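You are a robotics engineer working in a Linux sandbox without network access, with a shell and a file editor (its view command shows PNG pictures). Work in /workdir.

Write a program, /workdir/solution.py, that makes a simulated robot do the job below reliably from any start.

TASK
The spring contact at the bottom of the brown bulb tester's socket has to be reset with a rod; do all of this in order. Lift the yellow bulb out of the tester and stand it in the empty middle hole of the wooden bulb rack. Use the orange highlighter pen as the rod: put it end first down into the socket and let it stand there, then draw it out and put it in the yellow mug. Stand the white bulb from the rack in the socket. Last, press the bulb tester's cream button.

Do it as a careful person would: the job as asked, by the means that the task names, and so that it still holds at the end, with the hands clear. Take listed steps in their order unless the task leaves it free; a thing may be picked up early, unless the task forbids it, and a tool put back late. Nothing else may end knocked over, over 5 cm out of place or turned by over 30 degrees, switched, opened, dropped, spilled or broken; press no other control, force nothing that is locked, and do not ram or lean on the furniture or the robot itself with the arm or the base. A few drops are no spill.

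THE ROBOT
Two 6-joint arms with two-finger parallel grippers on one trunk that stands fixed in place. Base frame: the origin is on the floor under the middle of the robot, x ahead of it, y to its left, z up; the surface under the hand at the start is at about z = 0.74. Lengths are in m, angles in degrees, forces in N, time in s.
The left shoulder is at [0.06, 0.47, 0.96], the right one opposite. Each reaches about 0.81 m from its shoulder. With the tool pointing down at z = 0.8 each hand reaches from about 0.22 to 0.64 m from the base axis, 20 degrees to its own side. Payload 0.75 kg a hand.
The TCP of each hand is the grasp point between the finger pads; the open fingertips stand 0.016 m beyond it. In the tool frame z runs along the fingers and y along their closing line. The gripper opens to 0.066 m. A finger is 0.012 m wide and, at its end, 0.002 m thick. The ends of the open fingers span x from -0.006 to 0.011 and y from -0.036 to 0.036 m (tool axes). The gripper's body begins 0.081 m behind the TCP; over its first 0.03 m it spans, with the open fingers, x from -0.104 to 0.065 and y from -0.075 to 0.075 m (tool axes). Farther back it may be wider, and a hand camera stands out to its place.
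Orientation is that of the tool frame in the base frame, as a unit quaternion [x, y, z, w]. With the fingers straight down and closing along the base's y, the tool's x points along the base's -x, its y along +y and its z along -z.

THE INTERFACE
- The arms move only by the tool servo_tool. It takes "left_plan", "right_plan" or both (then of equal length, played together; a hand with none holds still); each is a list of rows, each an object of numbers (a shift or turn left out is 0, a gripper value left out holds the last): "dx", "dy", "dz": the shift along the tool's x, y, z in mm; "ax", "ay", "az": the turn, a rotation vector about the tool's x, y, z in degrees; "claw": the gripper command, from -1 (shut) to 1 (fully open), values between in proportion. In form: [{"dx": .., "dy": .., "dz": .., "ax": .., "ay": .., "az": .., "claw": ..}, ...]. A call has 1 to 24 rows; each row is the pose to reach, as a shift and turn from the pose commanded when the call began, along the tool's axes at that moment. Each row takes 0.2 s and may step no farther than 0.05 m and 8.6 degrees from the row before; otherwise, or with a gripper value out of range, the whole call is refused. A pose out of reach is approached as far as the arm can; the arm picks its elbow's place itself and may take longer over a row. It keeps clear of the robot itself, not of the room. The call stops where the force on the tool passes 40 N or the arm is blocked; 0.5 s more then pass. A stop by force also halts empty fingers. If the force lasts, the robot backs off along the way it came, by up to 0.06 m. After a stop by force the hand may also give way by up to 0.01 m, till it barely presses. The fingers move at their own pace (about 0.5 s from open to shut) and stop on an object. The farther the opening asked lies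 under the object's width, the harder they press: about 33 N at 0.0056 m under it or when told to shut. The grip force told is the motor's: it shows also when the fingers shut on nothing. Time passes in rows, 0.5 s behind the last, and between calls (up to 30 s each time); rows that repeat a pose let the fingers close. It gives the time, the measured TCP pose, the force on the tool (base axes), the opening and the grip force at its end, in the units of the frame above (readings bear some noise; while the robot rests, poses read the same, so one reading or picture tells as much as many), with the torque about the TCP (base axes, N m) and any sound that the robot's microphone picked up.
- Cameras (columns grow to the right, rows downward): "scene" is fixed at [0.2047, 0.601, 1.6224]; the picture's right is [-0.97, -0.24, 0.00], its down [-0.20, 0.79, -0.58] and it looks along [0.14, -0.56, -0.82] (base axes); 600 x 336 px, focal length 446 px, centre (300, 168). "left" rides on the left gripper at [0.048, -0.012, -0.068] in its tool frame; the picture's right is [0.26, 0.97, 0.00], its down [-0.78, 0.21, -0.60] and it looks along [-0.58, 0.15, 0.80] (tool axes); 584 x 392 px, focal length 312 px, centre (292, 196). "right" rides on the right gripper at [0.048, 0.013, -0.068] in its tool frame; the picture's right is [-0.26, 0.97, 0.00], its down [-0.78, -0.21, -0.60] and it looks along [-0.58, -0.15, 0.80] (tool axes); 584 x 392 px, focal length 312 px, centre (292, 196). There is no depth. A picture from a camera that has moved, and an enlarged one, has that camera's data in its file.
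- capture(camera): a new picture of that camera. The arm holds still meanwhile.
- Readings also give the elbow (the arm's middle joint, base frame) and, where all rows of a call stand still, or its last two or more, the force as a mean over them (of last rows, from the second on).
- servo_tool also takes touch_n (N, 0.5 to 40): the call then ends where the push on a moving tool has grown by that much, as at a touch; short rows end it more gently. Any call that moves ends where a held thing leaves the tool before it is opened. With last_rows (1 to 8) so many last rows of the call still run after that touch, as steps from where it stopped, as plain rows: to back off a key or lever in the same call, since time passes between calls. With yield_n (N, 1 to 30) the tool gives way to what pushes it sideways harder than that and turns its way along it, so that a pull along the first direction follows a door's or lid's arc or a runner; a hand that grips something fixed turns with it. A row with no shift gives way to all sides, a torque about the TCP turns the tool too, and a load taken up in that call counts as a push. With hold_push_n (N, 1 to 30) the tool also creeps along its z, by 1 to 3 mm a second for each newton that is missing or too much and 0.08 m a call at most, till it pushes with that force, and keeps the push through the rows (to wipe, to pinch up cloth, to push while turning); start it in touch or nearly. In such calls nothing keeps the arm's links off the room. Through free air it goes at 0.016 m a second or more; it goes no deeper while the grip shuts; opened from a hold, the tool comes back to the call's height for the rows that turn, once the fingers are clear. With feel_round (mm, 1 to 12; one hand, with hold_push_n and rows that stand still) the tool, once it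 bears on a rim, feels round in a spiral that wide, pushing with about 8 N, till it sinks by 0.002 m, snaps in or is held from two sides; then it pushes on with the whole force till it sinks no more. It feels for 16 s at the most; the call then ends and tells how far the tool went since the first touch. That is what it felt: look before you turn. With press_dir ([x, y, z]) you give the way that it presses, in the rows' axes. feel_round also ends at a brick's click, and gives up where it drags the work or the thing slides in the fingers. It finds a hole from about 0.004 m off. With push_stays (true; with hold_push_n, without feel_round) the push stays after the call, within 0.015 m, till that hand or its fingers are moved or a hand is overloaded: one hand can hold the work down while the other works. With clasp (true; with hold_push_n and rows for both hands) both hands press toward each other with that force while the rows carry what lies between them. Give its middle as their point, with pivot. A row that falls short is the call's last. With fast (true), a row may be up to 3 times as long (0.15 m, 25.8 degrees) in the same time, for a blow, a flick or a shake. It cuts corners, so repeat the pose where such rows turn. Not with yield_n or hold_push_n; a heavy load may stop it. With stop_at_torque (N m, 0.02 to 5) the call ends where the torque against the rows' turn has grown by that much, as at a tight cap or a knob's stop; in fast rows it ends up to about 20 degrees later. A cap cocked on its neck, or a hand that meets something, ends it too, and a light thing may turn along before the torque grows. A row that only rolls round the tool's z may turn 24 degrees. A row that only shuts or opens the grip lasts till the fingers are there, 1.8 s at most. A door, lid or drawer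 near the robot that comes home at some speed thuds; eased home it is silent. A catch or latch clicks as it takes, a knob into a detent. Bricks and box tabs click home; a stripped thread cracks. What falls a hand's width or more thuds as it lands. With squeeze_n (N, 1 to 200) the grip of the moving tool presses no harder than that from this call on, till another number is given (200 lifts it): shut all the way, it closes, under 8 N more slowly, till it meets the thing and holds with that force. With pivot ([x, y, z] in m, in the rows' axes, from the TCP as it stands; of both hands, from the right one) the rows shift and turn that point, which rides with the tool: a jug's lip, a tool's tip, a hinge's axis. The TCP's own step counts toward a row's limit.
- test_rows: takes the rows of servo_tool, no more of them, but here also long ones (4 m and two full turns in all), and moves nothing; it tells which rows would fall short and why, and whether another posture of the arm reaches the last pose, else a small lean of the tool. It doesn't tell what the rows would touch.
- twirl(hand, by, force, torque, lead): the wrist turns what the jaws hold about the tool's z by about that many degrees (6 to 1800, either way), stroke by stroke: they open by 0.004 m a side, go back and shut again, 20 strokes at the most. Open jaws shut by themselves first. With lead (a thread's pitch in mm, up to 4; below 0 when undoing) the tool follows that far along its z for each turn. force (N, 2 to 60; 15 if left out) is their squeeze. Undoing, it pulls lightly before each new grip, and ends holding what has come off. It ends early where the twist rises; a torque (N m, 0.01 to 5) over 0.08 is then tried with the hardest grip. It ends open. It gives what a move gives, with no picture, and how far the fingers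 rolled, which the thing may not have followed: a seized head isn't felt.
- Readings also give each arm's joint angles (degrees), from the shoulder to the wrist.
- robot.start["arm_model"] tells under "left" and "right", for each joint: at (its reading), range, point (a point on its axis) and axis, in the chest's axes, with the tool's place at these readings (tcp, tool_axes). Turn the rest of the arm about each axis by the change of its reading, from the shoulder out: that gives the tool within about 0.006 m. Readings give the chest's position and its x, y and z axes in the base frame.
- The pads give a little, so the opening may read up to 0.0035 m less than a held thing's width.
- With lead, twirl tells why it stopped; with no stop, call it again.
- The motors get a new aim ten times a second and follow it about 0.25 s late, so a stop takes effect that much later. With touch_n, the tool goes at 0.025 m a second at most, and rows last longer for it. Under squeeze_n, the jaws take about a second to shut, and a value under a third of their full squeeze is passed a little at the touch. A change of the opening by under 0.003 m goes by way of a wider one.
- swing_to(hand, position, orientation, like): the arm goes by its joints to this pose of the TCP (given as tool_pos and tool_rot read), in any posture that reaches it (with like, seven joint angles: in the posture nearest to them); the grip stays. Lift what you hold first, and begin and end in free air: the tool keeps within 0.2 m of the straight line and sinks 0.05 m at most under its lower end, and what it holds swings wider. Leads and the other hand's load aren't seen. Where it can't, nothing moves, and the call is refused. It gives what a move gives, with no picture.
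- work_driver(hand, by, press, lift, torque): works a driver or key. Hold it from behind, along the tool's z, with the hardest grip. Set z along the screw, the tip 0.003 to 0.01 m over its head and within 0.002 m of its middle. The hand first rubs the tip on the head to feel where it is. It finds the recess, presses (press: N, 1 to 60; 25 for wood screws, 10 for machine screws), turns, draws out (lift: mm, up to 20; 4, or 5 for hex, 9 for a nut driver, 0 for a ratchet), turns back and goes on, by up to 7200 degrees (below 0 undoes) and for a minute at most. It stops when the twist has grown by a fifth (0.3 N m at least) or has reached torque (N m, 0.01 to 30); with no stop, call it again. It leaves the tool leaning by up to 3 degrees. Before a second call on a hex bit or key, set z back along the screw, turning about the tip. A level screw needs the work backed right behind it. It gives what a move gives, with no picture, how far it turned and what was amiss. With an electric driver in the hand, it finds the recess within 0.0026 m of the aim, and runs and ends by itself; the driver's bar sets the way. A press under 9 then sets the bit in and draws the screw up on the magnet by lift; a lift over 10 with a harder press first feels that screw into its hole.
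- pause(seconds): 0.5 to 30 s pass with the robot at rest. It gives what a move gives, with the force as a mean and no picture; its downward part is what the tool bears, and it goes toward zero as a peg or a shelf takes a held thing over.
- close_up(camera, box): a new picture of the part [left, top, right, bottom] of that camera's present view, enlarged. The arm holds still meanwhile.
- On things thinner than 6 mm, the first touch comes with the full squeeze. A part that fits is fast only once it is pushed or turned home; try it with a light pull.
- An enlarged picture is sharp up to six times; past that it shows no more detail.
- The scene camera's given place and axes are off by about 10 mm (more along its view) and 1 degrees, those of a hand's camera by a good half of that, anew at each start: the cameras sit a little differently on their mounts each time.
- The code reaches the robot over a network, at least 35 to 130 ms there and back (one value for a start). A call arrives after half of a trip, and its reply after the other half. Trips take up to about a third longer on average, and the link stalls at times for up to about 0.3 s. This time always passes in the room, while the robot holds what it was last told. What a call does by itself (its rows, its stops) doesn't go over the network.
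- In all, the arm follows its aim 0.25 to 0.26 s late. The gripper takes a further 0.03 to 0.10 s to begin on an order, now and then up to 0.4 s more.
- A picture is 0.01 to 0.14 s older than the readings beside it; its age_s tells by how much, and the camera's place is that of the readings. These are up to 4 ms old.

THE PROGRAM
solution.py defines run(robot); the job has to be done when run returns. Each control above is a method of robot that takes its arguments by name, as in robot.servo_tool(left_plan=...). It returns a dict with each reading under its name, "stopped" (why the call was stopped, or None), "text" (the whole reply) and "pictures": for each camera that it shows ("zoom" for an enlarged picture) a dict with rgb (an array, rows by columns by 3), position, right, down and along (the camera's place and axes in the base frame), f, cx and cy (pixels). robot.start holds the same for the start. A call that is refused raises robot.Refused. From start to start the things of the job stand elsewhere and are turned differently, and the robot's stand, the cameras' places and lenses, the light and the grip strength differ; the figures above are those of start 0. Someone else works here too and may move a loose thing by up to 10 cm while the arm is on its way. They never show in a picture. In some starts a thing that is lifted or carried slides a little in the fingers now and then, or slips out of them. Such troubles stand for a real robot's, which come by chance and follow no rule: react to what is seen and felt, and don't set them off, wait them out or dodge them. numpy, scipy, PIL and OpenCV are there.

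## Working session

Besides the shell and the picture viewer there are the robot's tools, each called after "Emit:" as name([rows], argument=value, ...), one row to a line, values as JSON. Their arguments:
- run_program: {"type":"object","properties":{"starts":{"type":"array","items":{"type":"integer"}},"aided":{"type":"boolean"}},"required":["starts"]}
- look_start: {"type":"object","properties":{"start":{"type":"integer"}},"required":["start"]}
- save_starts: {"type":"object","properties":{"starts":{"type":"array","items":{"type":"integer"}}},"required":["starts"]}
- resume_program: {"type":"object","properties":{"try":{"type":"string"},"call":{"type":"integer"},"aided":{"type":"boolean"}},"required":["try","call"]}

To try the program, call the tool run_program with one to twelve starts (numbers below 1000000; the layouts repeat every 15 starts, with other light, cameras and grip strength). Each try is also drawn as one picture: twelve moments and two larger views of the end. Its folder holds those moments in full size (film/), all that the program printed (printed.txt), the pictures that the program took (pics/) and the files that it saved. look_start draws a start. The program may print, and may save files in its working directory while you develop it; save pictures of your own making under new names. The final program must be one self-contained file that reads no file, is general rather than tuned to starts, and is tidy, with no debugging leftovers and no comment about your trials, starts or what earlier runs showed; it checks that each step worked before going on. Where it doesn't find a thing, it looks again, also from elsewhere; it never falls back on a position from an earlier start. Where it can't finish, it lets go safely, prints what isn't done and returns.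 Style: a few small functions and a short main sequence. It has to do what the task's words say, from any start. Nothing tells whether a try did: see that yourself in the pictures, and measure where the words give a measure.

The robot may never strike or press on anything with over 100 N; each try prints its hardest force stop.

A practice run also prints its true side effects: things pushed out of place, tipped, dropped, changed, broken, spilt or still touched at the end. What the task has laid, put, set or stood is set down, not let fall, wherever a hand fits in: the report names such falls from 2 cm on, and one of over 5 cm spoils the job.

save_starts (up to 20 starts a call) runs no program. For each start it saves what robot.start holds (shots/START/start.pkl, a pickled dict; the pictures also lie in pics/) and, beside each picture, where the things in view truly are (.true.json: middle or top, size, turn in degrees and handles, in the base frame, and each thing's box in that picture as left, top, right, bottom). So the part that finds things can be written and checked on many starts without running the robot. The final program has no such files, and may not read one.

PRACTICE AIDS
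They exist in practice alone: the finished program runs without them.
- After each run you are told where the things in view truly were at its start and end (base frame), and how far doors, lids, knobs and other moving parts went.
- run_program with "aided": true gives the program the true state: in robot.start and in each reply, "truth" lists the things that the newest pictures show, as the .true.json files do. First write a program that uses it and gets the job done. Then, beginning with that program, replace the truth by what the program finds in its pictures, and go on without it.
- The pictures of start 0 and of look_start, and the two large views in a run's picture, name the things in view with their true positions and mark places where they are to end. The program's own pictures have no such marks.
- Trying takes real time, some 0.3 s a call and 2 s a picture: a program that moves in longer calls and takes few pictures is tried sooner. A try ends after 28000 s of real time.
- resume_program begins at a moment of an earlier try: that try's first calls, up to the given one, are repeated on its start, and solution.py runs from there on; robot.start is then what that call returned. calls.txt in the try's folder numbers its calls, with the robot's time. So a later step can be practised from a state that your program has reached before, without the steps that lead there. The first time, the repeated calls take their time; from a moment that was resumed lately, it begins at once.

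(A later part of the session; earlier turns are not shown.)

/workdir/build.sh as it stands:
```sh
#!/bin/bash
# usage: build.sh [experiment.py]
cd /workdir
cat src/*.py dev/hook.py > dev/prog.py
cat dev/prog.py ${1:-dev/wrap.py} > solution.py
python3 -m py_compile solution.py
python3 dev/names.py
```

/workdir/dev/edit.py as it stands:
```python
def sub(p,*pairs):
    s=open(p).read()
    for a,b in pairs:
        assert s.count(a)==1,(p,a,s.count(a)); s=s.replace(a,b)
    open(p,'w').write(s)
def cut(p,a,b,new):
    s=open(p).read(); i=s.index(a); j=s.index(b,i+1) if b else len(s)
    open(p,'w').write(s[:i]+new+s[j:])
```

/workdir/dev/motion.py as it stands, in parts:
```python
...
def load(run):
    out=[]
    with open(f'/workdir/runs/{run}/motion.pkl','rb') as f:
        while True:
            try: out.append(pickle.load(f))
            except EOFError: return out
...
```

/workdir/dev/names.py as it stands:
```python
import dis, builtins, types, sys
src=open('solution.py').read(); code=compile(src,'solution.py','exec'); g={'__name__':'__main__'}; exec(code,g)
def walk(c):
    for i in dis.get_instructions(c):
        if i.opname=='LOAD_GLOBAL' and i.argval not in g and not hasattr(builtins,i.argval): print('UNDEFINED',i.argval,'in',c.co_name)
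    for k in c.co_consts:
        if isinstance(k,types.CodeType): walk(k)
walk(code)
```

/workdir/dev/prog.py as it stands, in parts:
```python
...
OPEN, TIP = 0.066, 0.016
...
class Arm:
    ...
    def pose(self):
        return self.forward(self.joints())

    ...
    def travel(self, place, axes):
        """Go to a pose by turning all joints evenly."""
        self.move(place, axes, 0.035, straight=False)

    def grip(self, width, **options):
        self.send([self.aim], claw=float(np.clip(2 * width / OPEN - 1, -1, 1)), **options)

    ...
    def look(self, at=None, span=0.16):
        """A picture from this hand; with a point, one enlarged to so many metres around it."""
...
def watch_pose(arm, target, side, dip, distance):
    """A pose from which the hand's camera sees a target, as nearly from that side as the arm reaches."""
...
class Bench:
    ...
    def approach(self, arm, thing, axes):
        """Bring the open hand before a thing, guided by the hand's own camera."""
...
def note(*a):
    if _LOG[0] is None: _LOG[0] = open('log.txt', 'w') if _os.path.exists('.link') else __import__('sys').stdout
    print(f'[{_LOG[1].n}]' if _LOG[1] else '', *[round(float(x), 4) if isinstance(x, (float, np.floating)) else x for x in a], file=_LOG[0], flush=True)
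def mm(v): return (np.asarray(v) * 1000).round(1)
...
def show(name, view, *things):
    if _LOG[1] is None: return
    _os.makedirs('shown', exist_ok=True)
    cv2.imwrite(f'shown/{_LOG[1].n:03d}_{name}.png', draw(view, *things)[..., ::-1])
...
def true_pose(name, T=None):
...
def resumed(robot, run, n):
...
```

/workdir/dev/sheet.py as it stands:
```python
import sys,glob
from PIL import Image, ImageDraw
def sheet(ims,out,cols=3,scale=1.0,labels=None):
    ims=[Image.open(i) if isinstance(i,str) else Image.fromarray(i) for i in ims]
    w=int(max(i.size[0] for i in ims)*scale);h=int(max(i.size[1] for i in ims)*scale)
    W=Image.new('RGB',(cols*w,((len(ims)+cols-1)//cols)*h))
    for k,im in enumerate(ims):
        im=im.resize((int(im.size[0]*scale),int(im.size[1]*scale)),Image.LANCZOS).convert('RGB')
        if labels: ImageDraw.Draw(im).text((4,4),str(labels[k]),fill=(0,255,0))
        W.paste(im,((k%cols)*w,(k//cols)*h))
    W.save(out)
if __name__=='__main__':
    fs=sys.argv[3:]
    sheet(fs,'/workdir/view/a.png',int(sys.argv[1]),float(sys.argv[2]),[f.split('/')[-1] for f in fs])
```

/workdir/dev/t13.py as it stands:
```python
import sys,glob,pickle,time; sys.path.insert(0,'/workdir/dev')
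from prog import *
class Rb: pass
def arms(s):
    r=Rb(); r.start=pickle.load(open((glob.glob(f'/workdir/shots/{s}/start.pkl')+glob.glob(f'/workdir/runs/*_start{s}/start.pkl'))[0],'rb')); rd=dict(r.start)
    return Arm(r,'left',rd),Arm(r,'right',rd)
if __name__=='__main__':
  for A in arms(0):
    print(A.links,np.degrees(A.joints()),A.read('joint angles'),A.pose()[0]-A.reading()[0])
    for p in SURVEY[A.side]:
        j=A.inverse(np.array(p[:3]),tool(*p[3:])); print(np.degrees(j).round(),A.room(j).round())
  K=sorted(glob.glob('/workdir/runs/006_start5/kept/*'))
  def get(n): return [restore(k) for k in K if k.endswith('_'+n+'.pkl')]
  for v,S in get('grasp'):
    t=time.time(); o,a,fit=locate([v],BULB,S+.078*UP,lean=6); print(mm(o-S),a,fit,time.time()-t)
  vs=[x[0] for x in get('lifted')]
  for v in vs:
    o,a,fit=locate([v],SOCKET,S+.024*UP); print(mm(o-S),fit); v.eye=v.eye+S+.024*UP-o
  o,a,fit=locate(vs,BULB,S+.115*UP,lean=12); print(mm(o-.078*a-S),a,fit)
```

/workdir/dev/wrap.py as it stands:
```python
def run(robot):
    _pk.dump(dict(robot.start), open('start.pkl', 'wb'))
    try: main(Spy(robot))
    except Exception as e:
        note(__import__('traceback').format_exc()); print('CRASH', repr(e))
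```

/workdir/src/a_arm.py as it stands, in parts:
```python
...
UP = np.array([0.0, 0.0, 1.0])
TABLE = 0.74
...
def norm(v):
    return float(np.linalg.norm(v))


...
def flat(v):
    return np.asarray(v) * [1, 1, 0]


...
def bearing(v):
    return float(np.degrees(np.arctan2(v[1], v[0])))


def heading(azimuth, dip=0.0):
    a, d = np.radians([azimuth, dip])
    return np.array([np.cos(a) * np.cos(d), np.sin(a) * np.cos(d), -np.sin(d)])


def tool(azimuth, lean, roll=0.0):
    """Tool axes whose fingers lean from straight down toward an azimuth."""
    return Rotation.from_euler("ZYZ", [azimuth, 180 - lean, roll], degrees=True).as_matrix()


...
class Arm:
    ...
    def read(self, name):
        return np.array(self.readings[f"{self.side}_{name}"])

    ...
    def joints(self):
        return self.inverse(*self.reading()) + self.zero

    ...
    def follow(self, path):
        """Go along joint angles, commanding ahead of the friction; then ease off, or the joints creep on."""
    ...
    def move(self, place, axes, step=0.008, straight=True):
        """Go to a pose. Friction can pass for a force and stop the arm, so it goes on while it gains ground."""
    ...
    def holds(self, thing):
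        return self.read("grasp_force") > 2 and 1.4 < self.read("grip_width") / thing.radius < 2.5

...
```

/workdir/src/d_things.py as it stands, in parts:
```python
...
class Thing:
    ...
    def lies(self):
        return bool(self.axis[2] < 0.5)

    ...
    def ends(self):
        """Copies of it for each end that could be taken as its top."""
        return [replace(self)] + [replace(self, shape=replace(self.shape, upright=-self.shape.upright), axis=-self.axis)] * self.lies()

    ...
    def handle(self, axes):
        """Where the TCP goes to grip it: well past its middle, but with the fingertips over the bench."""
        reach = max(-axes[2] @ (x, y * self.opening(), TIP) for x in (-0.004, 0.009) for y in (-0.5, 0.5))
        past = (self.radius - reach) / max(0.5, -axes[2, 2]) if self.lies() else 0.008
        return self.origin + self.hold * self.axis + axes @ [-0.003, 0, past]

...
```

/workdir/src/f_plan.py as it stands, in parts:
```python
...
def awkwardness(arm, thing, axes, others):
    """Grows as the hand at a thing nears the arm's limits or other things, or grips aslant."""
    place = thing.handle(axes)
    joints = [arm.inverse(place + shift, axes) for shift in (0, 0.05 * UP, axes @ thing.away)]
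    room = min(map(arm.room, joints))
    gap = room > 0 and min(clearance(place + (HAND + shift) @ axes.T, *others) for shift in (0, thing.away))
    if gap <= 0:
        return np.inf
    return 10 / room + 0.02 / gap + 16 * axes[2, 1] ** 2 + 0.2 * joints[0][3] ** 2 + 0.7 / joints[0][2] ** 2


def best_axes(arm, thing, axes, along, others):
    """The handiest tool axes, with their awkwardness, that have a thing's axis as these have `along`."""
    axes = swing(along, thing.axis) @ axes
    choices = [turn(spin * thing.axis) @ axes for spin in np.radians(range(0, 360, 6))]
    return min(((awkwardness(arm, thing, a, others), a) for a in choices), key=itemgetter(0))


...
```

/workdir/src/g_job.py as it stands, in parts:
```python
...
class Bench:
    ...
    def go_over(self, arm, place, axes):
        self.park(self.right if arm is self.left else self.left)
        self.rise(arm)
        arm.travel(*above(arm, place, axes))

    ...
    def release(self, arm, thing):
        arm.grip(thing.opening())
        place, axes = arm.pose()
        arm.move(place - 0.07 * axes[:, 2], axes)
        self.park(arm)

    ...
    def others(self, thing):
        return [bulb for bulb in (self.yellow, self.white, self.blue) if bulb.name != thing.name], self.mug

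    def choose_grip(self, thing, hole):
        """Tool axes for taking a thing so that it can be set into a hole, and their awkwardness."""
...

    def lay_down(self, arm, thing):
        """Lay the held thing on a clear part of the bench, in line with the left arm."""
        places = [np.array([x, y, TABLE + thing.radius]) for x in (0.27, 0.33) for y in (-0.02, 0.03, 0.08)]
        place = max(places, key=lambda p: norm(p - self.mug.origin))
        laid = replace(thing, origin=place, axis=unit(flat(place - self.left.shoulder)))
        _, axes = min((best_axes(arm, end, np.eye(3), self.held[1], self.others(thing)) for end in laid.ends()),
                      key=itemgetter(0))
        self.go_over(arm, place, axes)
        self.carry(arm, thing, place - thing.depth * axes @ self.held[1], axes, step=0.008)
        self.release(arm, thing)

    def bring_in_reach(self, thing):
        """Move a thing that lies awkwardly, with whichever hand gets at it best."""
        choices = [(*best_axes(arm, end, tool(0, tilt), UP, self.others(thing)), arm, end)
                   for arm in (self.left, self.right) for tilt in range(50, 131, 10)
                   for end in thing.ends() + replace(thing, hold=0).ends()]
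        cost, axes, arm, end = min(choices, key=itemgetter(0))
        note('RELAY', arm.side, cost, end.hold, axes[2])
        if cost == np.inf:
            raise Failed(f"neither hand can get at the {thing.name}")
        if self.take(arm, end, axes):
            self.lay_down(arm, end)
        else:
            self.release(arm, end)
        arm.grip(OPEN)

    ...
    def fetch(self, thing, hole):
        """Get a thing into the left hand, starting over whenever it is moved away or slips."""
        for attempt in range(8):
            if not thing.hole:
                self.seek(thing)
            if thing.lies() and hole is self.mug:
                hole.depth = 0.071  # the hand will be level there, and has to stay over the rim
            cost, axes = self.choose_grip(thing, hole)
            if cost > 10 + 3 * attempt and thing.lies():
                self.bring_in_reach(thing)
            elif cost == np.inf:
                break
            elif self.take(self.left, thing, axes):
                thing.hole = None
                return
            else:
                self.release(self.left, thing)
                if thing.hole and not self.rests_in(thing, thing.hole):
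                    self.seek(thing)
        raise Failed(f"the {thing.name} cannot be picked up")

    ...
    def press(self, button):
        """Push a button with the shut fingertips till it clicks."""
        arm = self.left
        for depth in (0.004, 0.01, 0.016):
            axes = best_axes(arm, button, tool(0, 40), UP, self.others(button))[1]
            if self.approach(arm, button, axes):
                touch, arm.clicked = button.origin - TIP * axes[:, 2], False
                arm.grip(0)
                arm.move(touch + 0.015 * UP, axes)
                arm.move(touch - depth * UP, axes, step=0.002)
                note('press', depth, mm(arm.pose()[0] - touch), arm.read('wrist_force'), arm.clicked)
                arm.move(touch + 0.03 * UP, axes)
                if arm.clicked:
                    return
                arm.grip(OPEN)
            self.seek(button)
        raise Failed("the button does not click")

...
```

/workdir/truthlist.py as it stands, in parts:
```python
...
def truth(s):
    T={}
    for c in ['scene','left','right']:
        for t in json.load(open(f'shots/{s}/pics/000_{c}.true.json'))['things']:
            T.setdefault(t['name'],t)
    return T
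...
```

Emit:
run_program(starts=[102,104,105,106], aided=true)

```text
start 102: the program ran to its end; ended at 738 s after 395 calls; force stops 0; side effects: none; picture: runs/020_start102/film.png
truly, at the start (base frame, m): yellow light bulb middle [0.68, 0.15, 0.849], turned -90.0 degrees; bulb rack middle cup top [0.5, -0.05, 0.75], turned -90.0 degrees; highlighter middle [0.255, 0.049, 0.748], turned 153.0 degrees; bulb tester socket top [0.68, 0.15, 0.795], turned -90.0 degrees; mug middle [0.368, 0.242, 0.787], turned 69.0 degrees; white light bulb middle [0.5, 0.025, 0.804], turned -90.0 degrees; bulb tester test button middle [0.62, 0.11, 0.793], slid to -0.0 (shut 0.0, open 0.003); blue light bulb middle [0.5, -0.125, 0.804], turned -90.0 degrees; bulb rack middle [0.5, -0.05, 0.753], turned -90.0 degrees; tape rewinder lid middle [0.654, -0.09, 0.811], turned to -0.0 degrees (shut 0.0, open 100.0); D battery middle [0.485, 0.225, 0.759], turned -90.0 degrees; teal nine volt battery middle [0.485, 0.145, 0.752], turned -90.0 degrees; rechargeable AA battery middle [0.475, 0.295, 0.751], turned -90.0 degrees; tape rewinder middle [0.655, -0.09, 0.774], turned -90.0 degrees; battery tray middle [0.51, 0.215, 0.75], turned -90.0 degrees; rechargeable AA battery middle [0.498, 0.295, 0.751], turned -90.0 degrees
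truly, at the end (base frame, m): yellow light bulb middle [0.502, -0.053, 0.804], turned -112.0 degrees; bulb rack middle cup top [0.502, -0.053, 0.75], turned -90.0 degrees; highlighter middle [0.68, 0.149, 0.856], turned -51.0 degrees; bulb tester socket top [0.68, 0.15, 0.795], turned -90.0 degrees; mug middle [0.368, 0.242, 0.787], turned 69.0 degrees; white light bulb middle [0.502, 0.022, 0.804], turned -90.0 degrees; bulb tester test button middle [0.62, 0.11, 0.793], slid to -0.0 (shut 0.0, open 0.003); blue light bulb middle [0.502, -0.128, 0.804], turned -90.0 degrees; bulb rack middle [0.502, -0.053, 0.753], turned -90.0 degrees; teal nine volt battery middle [0.485, 0.145, 0.752], turned -90.0 degrees; video tape middle [0.505, -0.395, 0.777], turned -93.0 degrees; AA battery middle [0.52, 0.145, 0.751], turned -90.0 degrees; D battery middle [0.485, 0.225, 0.759], turned -90.0 degrees; video tape middle [0.505, -0.395, 0.752], turned -88.0 degrees; AA battery middle [0.542, 0.145, 0.751], turned -90.0 degrees; battery tray middle [0.51, 0.215, 0.75], turned -90.0 degrees
truly, parts that move: bulb tester test button slides from 0 (shut) to 3 (open) mm: -0 at the start, -0 to -0 on the way, -0 at the end; tape rewinder lid turns from 0 (shut) to 100 (open) degrees: -0 at the start, -0 to -0 on the way, -0 at the end; battery tester test button slides from 0 (shut) to 3 (open) mm: -0 at the start, -0 to -0 on the way, -0 at the end; battery tester plus contact slides from 0 (shut) to 1 (open) mm: -0 at the start, -0 to -0 on the way, -0 at the end; battery tester sliding contact slides from 0 (shut) to 20 (open) mm: 0 at the start, 0 to 0 on the way, 0 at the end; battery charger start button slides from 0 (shut) to 3 (open) mm: -0 at the start, -0 to -0 on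 the way, -0 at the end; bulk tape eraser erase button slides from 0 (shut) to 3 (open) mm: -0 at the start, -0 to -0 on the way, -0 at the end; battery charger lid turns from 0 (shut) to 100 (open) degrees: -0 at the start, -0 to -0 on the way, -0 at the end
Not done, as the highlighter cannot be picked up: putting the highlighter in the mug; standing the white bulb in the socket; pressing the button

start 104: the program ran to its end; ended at 738 s after 396 calls; force stops 0; side effects: none; picture: runs/020_start104/film.png
truly, at the start (base frame, m): yellow light bulb middle [0.68, 0.15, 0.849], turned -90.0 degrees; bulb rack middle cup top [0.5, -0.05, 0.75], turned -90.0 degrees; highlighter middle [0.314, -0.023, 0.748], turned 135.0 degrees; bulb tester socket top [0.68, 0.15, 0.795], turned -90.0 degrees; mug middle [0.271, 0.176, 0.787], turned -86.0 degrees; white light bulb middle [0.5, 0.025, 0.804], turned -90.0 degrees; bulb tester test button middle [0.62, 0.11, 0.793], slid to -0.0 (shut 0.0, open 0.003); blue light bulb middle [0.5, -0.125, 0.804], turned -90.0 degrees; D battery middle [0.485, 0.225, 0.759], turned -90.0 degrees; teal nine volt battery middle [0.485, 0.145, 0.752], turned -90.0 degrees; rechargeable AA battery middle [0.475, 0.295, 0.751], turned -90.0 degrees; battery tray middle [0.51, 0.215, 0.75], turned -90.0 degrees; AA battery middle [0.52, 0.145, 0.751], turned -90.0 degrees; rechargeable AA battery middle [0.498, 0.295, 0.751], turned -90.0 degrees; bulb rack middle [0.5, -0.05, 0.753], turned -90.0 degrees; C battery middle [0.535, 0.225, 0.756], turned -90.0 degrees
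truly, at the end (base frame, m): yellow light bulb middle [0.5, -0.05, 0.804], turned -107.0 degrees; bulb rack middle cup top [0.5, -0.05, 0.75], turned -89.0 degrees; highlighter middle [0.27, 0.194, 0.808], turned -6.0 degrees; bulb tester socket top [0.68, 0.15, 0.795], turned -90.0 degrees; mug middle [0.271, 0.176, 0.787], turned -86.0 degrees; white light bulb middle [0.681, 0.149, 0.849], turned -42.0 degrees; bulb tester test button middle [0.62, 0.11, 0.793], slid to -0.0 (shut 0.0, open 0.003); blue light bulb middle [0.501, -0.125, 0.804], turned -89.0 degrees; bulb rack middle [0.5, -0.05, 0.753], turned -89.0 degrees; teal nine volt battery middle [0.485, 0.145, 0.752], turned -90.0 degrees; video tape middle [0.505, -0.395, 0.777], turned -93.0 degrees; AA battery middle [0.52, 0.145, 0.751], turned -90.0 degrees; video tape middle [0.505, -0.395, 0.752], turned -88.0 degrees; D battery middle [0.485, 0.225, 0.759], turned -90.0 degrees; AA battery middle [0.542, 0.145, 0.751], turned -90.0 degrees; battery tray middle [0.51, 0.215, 0.75], turned -90.0 degrees
truly, parts that move: bulb tester test button slides from 0 (shut) to 3 (open) mm: -0 at the start, -0 to 2.6 on the way, -0 at the end; battery tester test button slides from 0 (shut) to 3 (open) mm: -0 at the start, -0 to -0 on the way, -0 at the end; battery tester plus contact slides from 0 (shut) to 1 (open) mm: -0 at the start, -0 to -0 on the way, -0 at the end; battery tester sliding contact slides from 0 (shut) to 20 (open) mm: 0 at the start, 0 to 0 on the way, 0 at the end; tape rewinder lid turns from 0 (shut) to 100 (open) degrees: -0 at the start, -0 to -0 on the way, -0 at the end; battery charger start button slides from 0 (shut) to 3 (open) mm: -0 at the start, -0 to -0 on the way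, -0 at the end; smoke alarm battery door turns from 0 (shut) to 100 (open) degrees: -0 at the start, -0 to -0 on the way, -0 at the end; battery charger lid turns from 0 (shut) to 100 (open) degrees: -0 at the start, -0 to -0 on the way, -0 at the end

start 105: the program ran to its end; ended at 709 s after 376 calls; force stops 0; side effects: none; picture: runs/020_start105/film.png
truly, at the start (base frame, m): yellow light bulb middle [0.68, 0.15, 0.849], turned -90.0 degrees; bulb rack middle cup top [0.5, -0.05, 0.75], turned -90.0 degrees; highlighter middle [0.31, -0.07, 0.748], turned -174.0 degrees; bulb tester socket top [0.68, 0.15, 0.795], turned -90.0 degrees; mug middle [0.261, 0.264, 0.787], turned 36.0 degrees; white light bulb middle [0.5, 0.025, 0.804], turned -90.0 degrees; bulb tester test button middle [0.62, 0.11, 0.793], slid to -0.0 (shut 0.0, open 0.003); blue light bulb middle [0.5, -0.125, 0.804], turned -90.0 degrees; bulb rack middle [0.5, -0.05, 0.753], turned -90.0 degrees; D battery middle [0.485, 0.225, 0.759], turned -90.0 degrees; rechargeable AA battery middle [0.475, 0.295, 0.751], turned -90.0 degrees; teal nine volt battery middle [0.485, 0.145, 0.752], turned -90.0 degrees; rechargeable AA battery middle [0.498, 0.295, 0.751], turned -90.0 degrees; battery tester test button middle [0.487, 0.372, 0.771], slid to -0.0 (shut 0.0, open 0.003); battery tray middle [0.51, 0.215, 0.75], turned -90.0 degrees; C battery middle [0.535, 0.225, 0.756], turned -90.0 degrees
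truly, at the end (base frame, m): yellow light bulb middle [0.5, -0.051, 0.804], turned -110.0 degrees; bulb rack middle cup top [0.5, -0.051, 0.75], turned -90.0 degrees; highlighter middle [0.688, 0.147, 0.856], turned 174.0 degrees; bulb tester socket top [0.68, 0.15, 0.795], turned -90.0 degrees; mug middle [0.261, 0.264, 0.787], turned 36.0 degrees; white light bulb middle [0.5, 0.024, 0.804], turned -90.0 degrees; bulb tester test button middle [0.62, 0.11, 0.793], slid to -0.0 (shut 0.0, open 0.003); blue light bulb middle [0.5, -0.126, 0.804], turned -90.0 degrees; bulb rack middle [0.5, -0.051, 0.753], turned -90.0 degrees; teal nine volt battery middle [0.485, 0.145, 0.752], turned -90.0 degrees; smoke alarm battery door middle [0.301, -0.55, 0.777], turned to -0.0 degrees (shut 0.0, open 100.0); video tape middle [0.505, -0.395, 0.777], turned -93.0 degrees; AA battery middle [0.52, 0.145, 0.751], turned -90.0 degrees; smoke alarm middle [0.3, -0.55, 0.756], turned -90.0 degrees; D battery middle [0.485, 0.225, 0.759], turned -90.0 degrees; video tape middle [0.505, -0.395, 0.752], turned -88.0 degrees
truly, parts that move: bulb tester test button slides from 0 (shut) to 3 (open) mm: -0 at the start, -0 to -0 on the way, -0 at the end; battery tester test button slides from 0 (shut) to 3 (open) mm: -0 at the start, -0 to -0 on the way, -0 at the end; battery tester plus contact slides from 0 (shut) to 1 (open) mm: -0 at the start, -0 to -0 on the way, -0 at the end; battery tester sliding contact slides from 0 (shut) to 20 (open) mm: 0 at the start, 0 to 0 on the way, 0 at the end; tape rewinder lid turns from 0 (shut) to 100 (open) degrees: -0 at the start, -0 to -0 on the way, -0 at the end; battery charger start button slides from 0 (shut) to 3 (open) mm: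 -0 at the start, -0 to -0 on the way, -0 at the end; smoke alarm battery door turns from 0 (shut) to 100 (open) degrees: -0 at the start, -0 to -0 on the way, -0 at the end; battery charger lid turns from 0 (shut) to 100 (open) degrees: -0 at the start, -0 to -0 on the way, -0 at the end
Not done, as the highlighter cannot be picked up: putting the highlighter in the mug; standing the white bulb in the socket; pressing the button

start 106: the program ran to its end; ended at 627 s after 324 calls; force stops 0; side effects: none; picture: runs/020_start106/film.png
truly, at the start (base frame, m): yellow light bulb middle [0.68, 0.15, 0.849], turned -90.0 degrees; bulb rack middle cup top [0.5, -0.05, 0.75], turned -90.0 degrees; highlighter middle [0.299, -0.061, 0.748], turned 165.0 degrees; bulb tester socket top [0.68, 0.15, 0.795], turned -90.0 degrees; mug middle [0.285, 0.157, 0.787], turned 98.0 degrees; white light bulb middle [0.5, 0.025, 0.804], turned -90.0 degrees; bulb tester test button middle [0.62, 0.11, 0.793], slid to -0.0 (shut 0.0, open 0.003); blue light bulb middle [0.5, -0.125, 0.804], turned -90.0 degrees; D battery middle [0.485, 0.225, 0.759], turned -90.0 degrees; teal nine volt battery middle [0.485, 0.145, 0.752], turned -90.0 degrees; bulb rack middle [0.5, -0.05, 0.753], turned -90.0 degrees; rechargeable AA battery middle [0.475, 0.295, 0.751], turned -90.0 degrees; AA battery middle [0.52, 0.145, 0.751], turned -90.0 degrees; battery tray middle [0.51, 0.215, 0.75], turned -90.0 degrees; rechargeable AA battery middle [0.498, 0.295, 0.751], turned -90.0 degrees; C battery middle [0.535, 0.225, 0.756], turned -90.0 degrees
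truly, at the end (base frame, m): yellow light bulb middle [0.5, -0.051, 0.804], turned -112.0 degrees; bulb rack middle cup top [0.5, -0.051, 0.75], turned -90.0 degrees; highlighter middle [0.286, 0.139, 0.808], turned -6.0 degrees; bulb tester socket top [0.68, 0.15, 0.795], turned -90.0 degrees; mug middle [0.285, 0.157, 0.787], turned 98.0 degrees; white light bulb middle [0.68, 0.149, 0.849], turned -25.0 degrees; bulb tester test button middle [0.62, 0.11, 0.793], slid to -0.0 (shut 0.0, open 0.003); blue light bulb middle [0.501, -0.126, 0.804], turned -89.0 degrees; bulb rack middle [0.5, -0.051, 0.753], turned -90.0 degrees; teal nine volt battery middle [0.485, 0.145, 0.752], turned -90.0 degrees; video tape middle [0.505, -0.395, 0.777], turned -93.0 degrees; AA battery middle [0.52, 0.145, 0.751], turned -90.0 degrees; video tape middle [0.505, -0.395, 0.752], turned -88.0 degrees; D battery middle [0.485, 0.225, 0.759], turned -90.0 degrees; AA battery middle [0.542, 0.145, 0.751], turned -90.0 degrees; battery tray middle [0.51, 0.215, 0.75], turned -90.0 degrees
truly, parts that move: bulb tester test button slides from 0 (shut) to 3 (open) mm: -0 at the start, -0 to 2.3 on the way, -0 at the end; battery tester test button slides from 0 (shut) to 3 (open) mm: -0 at the start, -0 to -0 on the way, -0 at the end; battery tester plus contact slides from 0 (shut) to 1 (open) mm: -0 at the start, -0 to -0 on the way, -0 at the end; battery tester sliding contact slides from 0 (shut) to 20 (open) mm: 0 at the start, 0 to 0 on the way, 0 at the end; computer tower disc tray slides from 0 (shut) to 140 (open) mm: 0 at the start, 0 to 0 on the way, 0 at the end; tape rewinder lid turns from 0 (shut) to 100 (open) degrees: -0 at the start, -0 to -0 on the way, -0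 at the end; battery charger start button slides from 0 (shut) to 3 (open) mm: -0 at the start, -0 to -0 on the way, -0 at the end; battery charger lid turns from 0 (shut) to 100 (open) degrees: -0 at the start, -0 to -0 on the way, -0 at the end
```

```bash
cd /workdir && python3 dev/ev.py 020
```

```text
102 cal0.77/0.2 |75y11.3 t t t w8 w29 w7 w-3 w-15 w-17 ok |163h4.6 t w21 w2 w-22 w-23 ok |217h5.1 t w-23 ok |238h5.1 t t t w-22 ok |261h5.1 t w-23 ok |282h5.0 t t w-22 ok |304h5.1 t t t w-23 ok |327h5.1 t t w-22 ok |349h5.1 t t w-23 ok |371h5.1 t t w-22 ok
104 cal0.68/0.4 |73y10.5 t t t w13 w28 w7 w-16 w-17 ok |149h16.6 RELAY149rig t |179h11.1 t t MOVED195hig LOST195 |210h14.5 t t w20 w2 w-22 w-23 ok |270h4.9 t t w10 w26 w6 m231 ok |323w3.7 t w9 w21 w3 w-22 w-23 ok p0.004
105 cal0.87/0.5 |73y10.6 t t t w7 low105y0.32 w28 w4 w-16 w-16 ok |148h7.5 t w28 w3 w-22 w-23 ok |202h4.9 t t w-23 ok |224h4.9 t w-23 ok |245h4.9 t t w-23 ok |267h5.0 t w-23 ok |288h5.0 t w-22 ok |309h5.6 t w-22 ok |330h5.6 t t t w-23 ok |353h5.7 t w-22 ok
106 cal0.88/0.5 |68y11.5 t t t w8 w29 w6 w-16 w-17 ok |145h8.1 t w22 w5 w-22 w-23 ok |198h5.2 t w10 w28 w6 m231 ok |245w3.9 t t w11 w25 w3 w-23 w-23 ok p0.004
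```

```bash
cd /workdir && ./lg 020_start102 217 229 xxx; ./lg 020_start106 198 210 xxx; echo; ./lg 020_start104 149 232 "spot"; grep -h width runs/020*/log.txt | awk '$3>0.003 && $3<0.063 && ($3<0.038||$3>0.044) {printf "%s %s ", $1,$3*1000}'; grep -h -A1 -B1 "press" runs/020*/log.txt
```

```text
[217] spot socket 1 [-11.6 -7.2 6.1] 0.0 0.7
[217] spot pen 2 [-0.1 -0.6 0.4] 1.4 0.56
[217] watch [1.3 0. -22.6] 1.369 true ([0, -1, -24], 90) [-0.4 0. 2.2]
[217] RESTS pen socket True
[217] GRIP pen 5.115 (52, 0, np.float64(2.3)) 0.022 [-22. 63. 42. -40. 32. 53.] [-17. 39. 100. -55. 70. 137.]
[223] spot pen 1 [5.6 -19.2 -1.3] 1.8 0.52
[226] spot pen 1 [-4. 6.4 -0.3] 0.5 0.41
[227] take miss [1.8 -0.9 1.1] [13.6 -4.7 -0.8]
[228] width 0.009
[229] width 0.041
[198] spot socket 1 [-6.2 -2.6 2.8] 0.0 0.72
[198] spot pen 2 [0.5 -1.1 0.3] 0.5 0.63
[198] watch [0.4 -0.6 -22.7] 0.476 true ([1, -1, -24], 90) [-2.2 1.1 1.1]
[198] RESTS pen socket True
[198] GRIP pen 5.230 (48, 0, np.float64(2.7)) 0.005 [-23. 65. 36. -24. 35. 33.] [-75. 38. 97. 53. 66. -131.]
[204] spot pen 1 [-1.7 -3.1 2.2] 2.1 0.67
[207] spot pen 1 [0. 0.6 -0.3] 1.9 0.7
[208] take miss [0.9 -0.8 0.7] [-6.4 2.5 -0.7]
[209] width 0.013
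[210] carry [-1.3 0.6 -6.8]

[149] find pen [0.302 -0.020 0.748]  [-0. -0.9 0.] dz -23.4 0.44 [-11.5 2.6 0.]
[149] find pen [0.306 -0.023 0.748]  [3.5 -3.8 0.] dz 1.7 0.66 [-8. -0.3 0.]
[149] GRIP pen 16.640 (90, 0, np.float64(13.7)) 0.156 [-62. 56. 70. -11. 51. 170.] [-19. 67. 60. -138. 45. 147.]
[149] RELAY right 1.663 0 [-0.161 -0.052 -0.985]
[159] take miss [0.5 0.4 -0.8] [-7.3 -12.7 -0.1]
[163] carry [0.2 0.8 -4.2]
[168] carry [0.9 1. 0.1]
[179] find pen [0.332 -0.018 0.748]  [1.7 -5.3 0.] dz 1.4 0.69 [-7.9 -0.6 -1.]
[179] find pen [0.332 -0.018 0.748]  [2. -5.6 0.] dz -0.1 0.51 [-7.6 -0.9 -1.]
[179] GRIP pen 11.170 (84, 0, np.float64(8.6)) 0.423 [-51. 59. 67. -30. 58. -154.] [-20. 64. 60. -131. 39. 141.]
[180] width 0.040
[190] take miss [2.3 0.1 -1.5] [8.5 -7.2 -1.8]
[191] take miss [1.8 0.5 -1.2] [8.1 -8.2 -2.6]
[192] width 0.019
[194] width 0.015
[195] MOVED pen [0.34, -0.019, 0.749] [0.316, -0.034, 0.748] 120.0 117.0
[195] width 0.0
[195] STOPPED stopped in row 10 (left hand): the held thing left the tool; the commanded pose is now the measured one
[196] carry [-2.9 -0. -1.2]
[197] width 0.041
[210] find pen [0.307 -0.033 0.748]  [2.8 -6.2 0.] dz -2.6 0.67 [-8.1 0.8 0.]
[210] find pen [0.308 -0.033 0.748]  [3. -6.3 0.] dz -4.2 0.4 [-8. 0.7 0.]
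[210] GRIP pen 14.541 (84, 0, np.float64(11.9)) 0.449 [-53. 59. 66. -32. 59. -154.] [-20. 64. 60. -131. 39. 141.]
[221] take miss [2.3 -1.1 -0.1] [14.1 -15.6 -0.7]
[222] take miss [0.1 0.8 0.3] [5.3 -5.8 -2.1]
[223] width 0.020
[225] width 0.015
[226] carry [-1.9 1.1 -3.5]
[226] PUT 2.641
[231] carry [-1.2 -3.7 -3.3]
[89] 54.3 [174] 20.1 [176] 14.8 [228] 9.1 [251] 11.4 [272] 11.4 [294] 11.4 [317] 11.8 [339] 11.4 [361] 11.8 [383] 9.1 [87] 52.6 [192] 19.9 [194] 15.7 [223] 20.2 [225] 15.7 [282] 12.9 [334] 54 [87] 53.8 [159] 20 [161] 14.8 [214] 11 [235] 11.6 [257] 11.3 [278] 11.6 [299] 11.5 [320] 11 [343] 11.2 [364] 11.8 [82] 53.4 [157] 19.7 [159] 15.6 [209] 13.3 [258] 54.4 [392] TEXT heard: click
[392] press 0.004 [ 2.5 -3.   3.8] [ 8.1 -8.   3.2] True
--
[320] TEXT heard: click, click
[320] press 0.004 [ 1.  -3.4  4.1] [-12.7   9.2   2.7] True
[321] TEXT heard: click, click
```

```bash
cd /workdir && cat > /tmp/ed.py <<'E'
import sys; sys.path.insert(0,'/workdir/dev')
from edit import *
sub('src/a_arm.py',('1.4 < self.read("grip_width")','1 < self.read("grip_width")'))
sub('src/d_things.py',("if self.lies() else 0.008\n","if self.lies() else self.radius / 3 - 0.002\n"))
sub('src/f_plan.py',("    return 10 / room + 0.02 / gap + 16 * axes[2, 1] ** 2 +","    slant = axes[2, 1] ** 2 * (40 if thing.lies() else 16)\n    return 10 / room + 0.02 / gap + slant +"))
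cut('src/g_job.py','    def lay_down(','    def bring_in_reach(','''    def lay_down(self, arm, thing):
        """Lay the held thing on a clear part of the bench, where the left hand can take it well."""
        choices = []
        for x, y, azimuth in product((0.25, 0.3), (-0.04, 0, 0.04), range(0, 360, 30)):
            laid = replace(thing, origin=np.array([x, y, TABLE + thing.radius]), axis=heading(azimuth))
            cost, axes = best_axes(arm, laid, np.eye(3), self.held[1], self.others(thing))
            cost += min(100, *(awkwardness(self.left, end, tool(bearing(end.axis), 0), self.others(thing))
                               for end in replace(laid, hold=self.pen.hold).ends()))
            choices.append((cost + (0.16 / norm(flat(laid.origin - self.mug.origin))) ** 8, laid.foot(), axes))
        cost, foot, axes = min(choices, key=itemgetter(0))
        note('LAY', cost, foot + thing.depth * axes @ self.held[1], bearing(axes @ self.held[1]), axes[2])
        self.go_over(arm, foot, axes)
        self.carry(arm, thing, foot, axes, step=0.008)
        self.release(arm, thing)

''')
sub('src/g_job.py',("cost > 10 + 3 * attempt","cost > 7.5 + attempt"),
("for depth in (0.004, 0.01, 0.016):","for push in (2.5, 3.5, 5):"),
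('''                arm.move(touch - depth * UP, axes, step=0.002)
                note('press', depth,''','''                arm.move(touch + 0.006 * UP, axes)
                arm.follow(arm.joints() + np.outer(np.linspace(0, push, 10), np.radians([0, 1, 0.6, 0, 0.6, 0])))
                note('press', push,'''))
E
python3 /tmp/ed.py && ./build.sh && cat > dev/t40.py <<'E'
# relay planning on all layouts
from t13 import *
import os,prog; os.chdir('/workdir'); sys.path.insert(0,'/workdir')
from truthlist import truth
for s in (0,1,2,3,4,5,6,8,9,10,11,12,13,14):
    r=Rb(); r.start=pickle.load(open(f'/workdir/shots/{s}/start.pkl','rb')); b=Bench(r); T={**truth(0),**truth(s)}
    for t in (b.yellow, b.white, b.blue, b.pen, b.socket, b.cup, b.mug, b.button): t.origin, t.axis = true_pose(t.name,T)
    b.yellow.origin=b.cup.foot()+.078*UP
    out=[]; prog.note=lambda *a: out.append(f"{a[0]} {a[1] if isinstance(a[1],str) else ''} {[x for x in a if isinstance(x,float)][0]:.1f}")
    def take(arm,t,axes): b.held=((t.origin-t.handle(axes))@axes,t.axis@axes); out.append(axes[2,1].round(2)); return True
    def carry(arm,t,foot,axes,**k): b.pen.axis=axes@b.held[1]; b.pen.origin=foot+.061*b.pen.axis; out.extend([b.pen.origin[:2].round(2),round(bearing(b.pen.axis)),axes[2,1].round(2)])
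    b.take,b.carry=take,carry; b.go_over=b.release=b.left.grip=b.right.grip=lambda *a:None
    c,a=b.choose_grip(b.pen,b.socket); out.append(a[2,1].round(2)); t=time.time()
    if c>7.5: b.bring_in_reach(b.pen); out.append(b.choose_grip(b.pen,b.socket)[1][2,1].round(2))
    print(s,*out,round(time.time()-t))
E
cd dev; python3 t40.py; cd ..; cat > dev/e9.py <<'E'
def run(robot):
    s = _os.getcwd().split('start')[1]; n = {'104': 382, '106': 310}[s]
    robot, b = resumed(robot, '020_start' + s, n)
    b.press(b.button)
E
grep -h RESTS runs/020_start10[46]/log.txt
```

```text
0 GRIP highlighter 8.8 -0.21 RELAY right 1.4 -0.0 LAY  3.3 [0.3 0. ] 60 -0.01 GRIP highlighter 3.7 -0.0 2
1 GRIP highlighter 10.2 -0.26 RELAY right 1.5 -0.05 LAY  5.9 [ 0.25 -0.04] 0 0.02 GRIP highlighter 5.5 -0.1 2
2 GRIP highlighter 6.3 0.12 0
3 GRIP highlighter 7.1 0.19 0
4 GRIP highlighter 7.5 0.17 RELAY left 1.7 -0.03 LAY  3.2 [0.25 0.04] -90 0.03 GRIP highlighter 4.5 -0.0 2
5 GRIP highlighter 6.0 -0.03 0
6 GRIP highlighter 9.1 0.22 RELAY left 1.5 0.02 LAY  3.2 [0.25 0.04] -90 0.0 GRIP highlighter 4.2 -0.0 2
8 GRIP highlighter 5.4 -0.1 0
9 GRIP highlighter 14.4 0.41 RELAY left 6.5 0.21 LAY  4.2 [0.25 0.  ] -90 0.03 GRIP highlighter 5.2 -0.0 2
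10 GRIP highlighter 5.3 0.12 0
11 GRIP highlighter 4.1 -0.03 0
12 GRIP highlighter 4.4 -0.05 0
13 GRIP highlighter 9.4 0.03 RELAY left 2.7 0.14 LAY  4.0 [ 0.25 -0.04] -90 0.03 GRIP highlighter 4.7 0.0 2
14 GRIP highlighter 20.1 0.05 RELAY right 1.8 -0.05 LAY  3.7 [ 0.25 -0.04] 90 -0.03 GRIP highlighter 4.5 0.0 2
[137] RESTS yellow bulb rack's middle hole True
[270] RESTS highlighter socket True
[323] RESTS highlighter mug True
[381] RESTS white bulb socket True
[136] RESTS yellow bulb rack's middle hole True
[198] RESTS highlighter socket True
[245] RESTS highlighter mug True
[309] RESTS white bulb socket True
```

```bash
cd /workdir && sed -i "s/'104': 382, '106': 310/'104': 381, '106': 309/" dev/e9.py && ./build.sh dev/e9.py
```

```text
(no output)
```

Emit:
resume_program(try="020_start106", call=309, aided=true)

```text
start 106: the program ran to its end; ended at 621 s after 13 calls; force stops 0; side effects: none; picture: runs/021_start106/film.png
truly, at the start (base frame, m): yellow light bulb middle [0.68, 0.15, 0.849], turned -90.0 degrees; bulb rack middle cup top [0.5, -0.05, 0.75], turned -90.0 degrees; highlighter middle [0.299, -0.061, 0.748], turned 165.0 degrees; bulb tester socket top [0.68, 0.15, 0.795], turned -90.0 degrees; mug middle [0.285, 0.157, 0.787], turned 98.0 degrees; white light bulb middle [0.5, 0.025, 0.804], turned -90.0 degrees; bulb tester test button middle [0.62, 0.11, 0.793], slid to -0.0 (shut 0.0, open 0.003); blue light bulb middle [0.5, -0.125, 0.804], turned -90.0 degrees; D battery middle [0.485, 0.225, 0.759], turned -90.0 degrees; teal nine volt battery middle [0.485, 0.145, 0.752], turned -90.0 degrees; bulb rack middle [0.5, -0.05, 0.753], turned -90.0 degrees; rechargeable AA battery middle [0.475, 0.295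, 0.751], turned -90.0 degrees; AA battery middle [0.52, 0.145, 0.751], turned -90.0 degrees; battery tray middle [0.51, 0.215, 0.75], turned -90.0 degrees; rechargeable AA battery middle [0.498, 0.295, 0.751], turned -90.0 degrees; C battery middle [0.535, 0.225, 0.756], turned -90.0 degrees
truly, at the end (base frame, m): yellow light bulb middle [0.5, -0.051, 0.804], turned -112.0 degrees; bulb rack middle cup top [0.5, -0.051, 0.75], turned -90.0 degrees; highlighter middle [0.286, 0.139, 0.808], turned -6.0 degrees; bulb tester socket top [0.68, 0.15, 0.795], turned -90.0 degrees; mug middle [0.285, 0.157, 0.787], turned 98.0 degrees; white light bulb middle [0.68, 0.149, 0.849], turned -25.0 degrees; bulb tester test button middle [0.62, 0.11, 0.793], slid to -0.0 (shut 0.0, open 0.003); bulb tester middle [0.66, 0.15, 0.778], turned -90.0 degrees; AA battery middle [0.542, 0.145, 0.751], turned -90.0 degrees; AA battery middle [0.52, 0.145, 0.751], turned -90.0 degrees; teal nine volt battery middle [0.485, 0.145, 0.752], turned -90.0 degrees; battery tray middle [0.51, 0.215, 0.75], turned -90.0 degrees; D battery middle [0.485, 0.225, 0.759], turned -90.0 degrees; bulb tester cord middle [0.797, 0.149, 0.759]; tape rewinder lid middle [0.654, -0.09, 0.811], turned to -0.0 degrees (shut 0.0, open 100.0); rechargeable AA battery middle [0.544, 0.295, 0.751], turned -90.0 degrees
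truly, parts that move: bulb tester test button slides from 0 (shut) to 3 (open) mm: -0 at the start, -0 to 3 on the way, -0 at the end; battery tester test button slides from 0 (shut) to 3 (open) mm: -0 at the start, -0 to -0 on the way, -0 at the end; battery tester plus contact slides from 0 (shut) to 1 (open) mm: -0 at the start, -0 to -0 on the way, -0 at the end; battery tester sliding contact slides from 0 (shut) to 20 (open) mm: 0 at the start, 0 to 0 on the way, 0 at the end; tape rewinder lid turns from 0 (shut) to 100 (open) degrees: -0 at the start, -0 to -0 on the way, -0 at the end; battery charger start button slides from 0 (shut) to 3 (open) mm: -0 at the start, -0 to -0 on the way, -0 at the end; battery charger lid turns from 0 (shut) to 100 (open) degrees: -0 at the start, -0 to -0 on the way, -0 at the end
```

```bash
cd /workdir && cat runs/021*/log.txt
```

```text
[314]   spot button 1 [0.6 0.7 0.5] 1.4 0.87
[317]   spot button 1 [-0.1 -0.2 -0.6] 0.6 0.84
[318]   width 0.0
[321] TEXT heard: click, click
[321] press 2.5 [-2.9  0.9  3.4] [-4.9  3.9 11.3] True
```

```bash
cd /workdir && cat > dev/e9.py <<'E'
def run(robot):
    robot, b = resumed(robot, '020_start106', 309); arm = b.left; button = b.button
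    axes = best_axes(arm, button, tool(0, 40), UP, b.others(button))[1]
    b.approach(arm, button, axes); touch = button.origin - TIP * axes[:, 2]; arm.grip(0)
    b.right.travel(*watch_pose(b.right, button.origin + .045 * UP, 27, 22, .43))
    for n, h, mix in [(n, h, m) for m in ((1, .6, .6), (1, .4, .3)) for h in (.006, .01) for n in (10, 5, 3)]:
        arm.move(touch + 0.015 * UP, axes); arm.move(touch + h * UP, axes); c0 = arm.readings['text'].count('click')
        arm.follow(arm.joints() + np.outer(np.linspace(0, 2.5, n), np.radians([0, mix[0], mix[1], 0, mix[2], 0])))
        c1 = arm.readings['text'].count('click'); p = mm(arm.pose()[0] - touch); f = arm.read('wrist_force')[2]
        show('down', b.right.look(button.origin + .04 * UP, .2))
        arm.move(touch + 0.03 * UP, axes); c2 = arm.readings['text'].count('click')
        show('up', b.right.look(button.origin + .04 * UP, .2))
        note('P', n, h, mix, c0, c1, c2, p, f)
E
./build.sh dev/e9.py
```

```text
(no output)
```

Emit:
resume_program(try="020_start106", call=309)

```text
start 106: the program ran to its end; ended at 732 s after 106 calls; force stops 2, the hardest at 40 N; side effects: none; picture: runs/022_start106/film.png
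truly, at the start (base frame, m): yellow light bulb middle [0.68, 0.15, 0.849], turned -90.0 degrees; bulb rack middle cup top [0.5, -0.05, 0.75], turned -90.0 degrees; highlighter middle [0.299, -0.061, 0.748], turned 165.0 degrees; bulb tester socket top [0.68, 0.15, 0.795], turned -90.0 degrees; mug middle [0.285, 0.157, 0.787], turned 98.0 degrees; white light bulb middle [0.5, 0.025, 0.804], turned -90.0 degrees; bulb tester test button middle [0.62, 0.11, 0.793], slid to -0.0 (shut 0.0, open 0.003); blue light bulb middle [0.5, -0.125, 0.804], turned -90.0 degrees; D battery middle [0.485, 0.225, 0.759], turned -90.0 degrees; teal nine volt battery middle [0.485, 0.145, 0.752], turned -90.0 degrees; bulb rack middle [0.5, -0.05, 0.753], turned -90.0 degrees; rechargeable AA battery middle [0.475, 0.295, 0.751], turned -90.0 degrees; AA battery middle [0.52, 0.145, 0.751], turned -90.0 degrees; battery tray middle [0.51, 0.215, 0.75], turned -90.0 degrees; rechargeable AA battery middle [0.498, 0.295, 0.751], turned -90.0 degrees; C battery middle [0.535, 0.225, 0.756], turned -90.0 degrees
truly, at the end (base frame, m): yellow light bulb middle [0.5, -0.051, 0.804], turned -112.0 degrees; bulb rack middle cup top [0.5, -0.051, 0.75], turned -90.0 degrees; highlighter middle [0.286, 0.139, 0.808], turned -6.0 degrees; bulb tester socket top [0.684, 0.15, 0.795], turned -87.0 degrees; mug middle [0.285, 0.157, 0.787], turned 98.0 degrees; white light bulb middle [0.684, 0.149, 0.849], turned -22.0 degrees; bulb tester test button middle [0.626, 0.107, 0.793], slid to -0.0 (shut 0.0, open 0.003); bulb tester middle [0.664, 0.149, 0.778], turned -87.0 degrees; AA battery middle [0.542, 0.145, 0.751], turned -90.0 degrees; AA battery middle [0.52, 0.145, 0.751],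 turned -90.0 degrees; teal nine volt battery middle [0.485, 0.145, 0.752], turned -90.0 degrees; C battery middle [0.535, 0.225, 0.756], turned -90.0 degrees; battery tray middle [0.51, 0.215, 0.75], turned -90.0 degrees; D battery middle [0.485, 0.225, 0.759], turned -90.0 degrees; blue light bulb middle [0.501, -0.126, 0.804], turned -89.0 degrees; bulb tester cord middle [0.799, 0.15, 0.759]
truly, parts that move: bulb tester test button slides from 0 (shut) to 3 (open) mm: -0 at the start, -0 to 3 on the way, -0 at the end; tape rewinder lid turns from 0 (shut) to 100 (open) degrees: -0 at the start, -0 to -0 on the way, -0 at the end; battery tester test button slides from 0 (shut) to 3 (open) mm: -0 at the start, -0 to -0 on the way, -0 at the end; battery tester plus contact slides from 0 (shut) to 1 (open) mm: -0 at the start, -0 to -0 on the way, -0 at the end; battery tester sliding contact slides from 0 (shut) to 20 (open) mm: 0 at the start, 0 to 0 on the way, 0 at the end; battery charger start button slides from 0 (shut) to 3 (open) mm: -0 at the start, -0 to -0 on the way, -0 at the end
```

```bash
cd /workdir && grep " P " runs/022*/log.txt; python3 dev/sheet.py 4 0.7 $(ls runs/022*/shown/*{down,up}.png | sort | head -4)
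```

```text
[327] P 10 0.006 (1, 0.6, 0.6) 0 1 0 [-2.3  1.4  3.6] 10.8
[335] P 5 0.006 (1, 0.6, 0.6) 0 1 0 [-1.1  1.9  3.4] 12.4
[343] P 3 0.006 (1, 0.6, 0.6) 0 1 0 [0.8 4.1 3.4] 10.0
[351] P 10 0.01 (1, 0.6, 0.6) 0 2 0 [-4.1  3.3  1.3] 6.7
[359] P 5 0.01 (1, 0.6, 0.6) 0 2 0 [-4.3  2.7  1.2] 10.1
[367] P 3 0.01 (1, 0.6, 0.6) 0 0 0 [-4.8  4.5  1.4] 9.8
[375] P 10 0.006 (1, 0.4, 0.3) 0 0 0 [-2.4  3.3  1.2] 12.3
[383] P 5 0.006 (1, 0.4, 0.3) 0 1 0 [-2.6  1.5  1.4] 14.4
[391] P 3 0.006 (1, 0.4, 0.3) 0 0 0 [-3.1  0.9  1.2] 0.8
[399] P 10 0.01 (1, 0.4, 0.3) 0 0 0 [-4.3  2.7  1.2] 10.8
[407] P 5 0.01 (1, 0.4, 0.3) 0 0 0 [-3.8  2.5  1.1] 10.5
[415] P 3 0.01 (1, 0.4, 0.3) 0 0 0 [-3.8  3.4  1.4] 11.1
```

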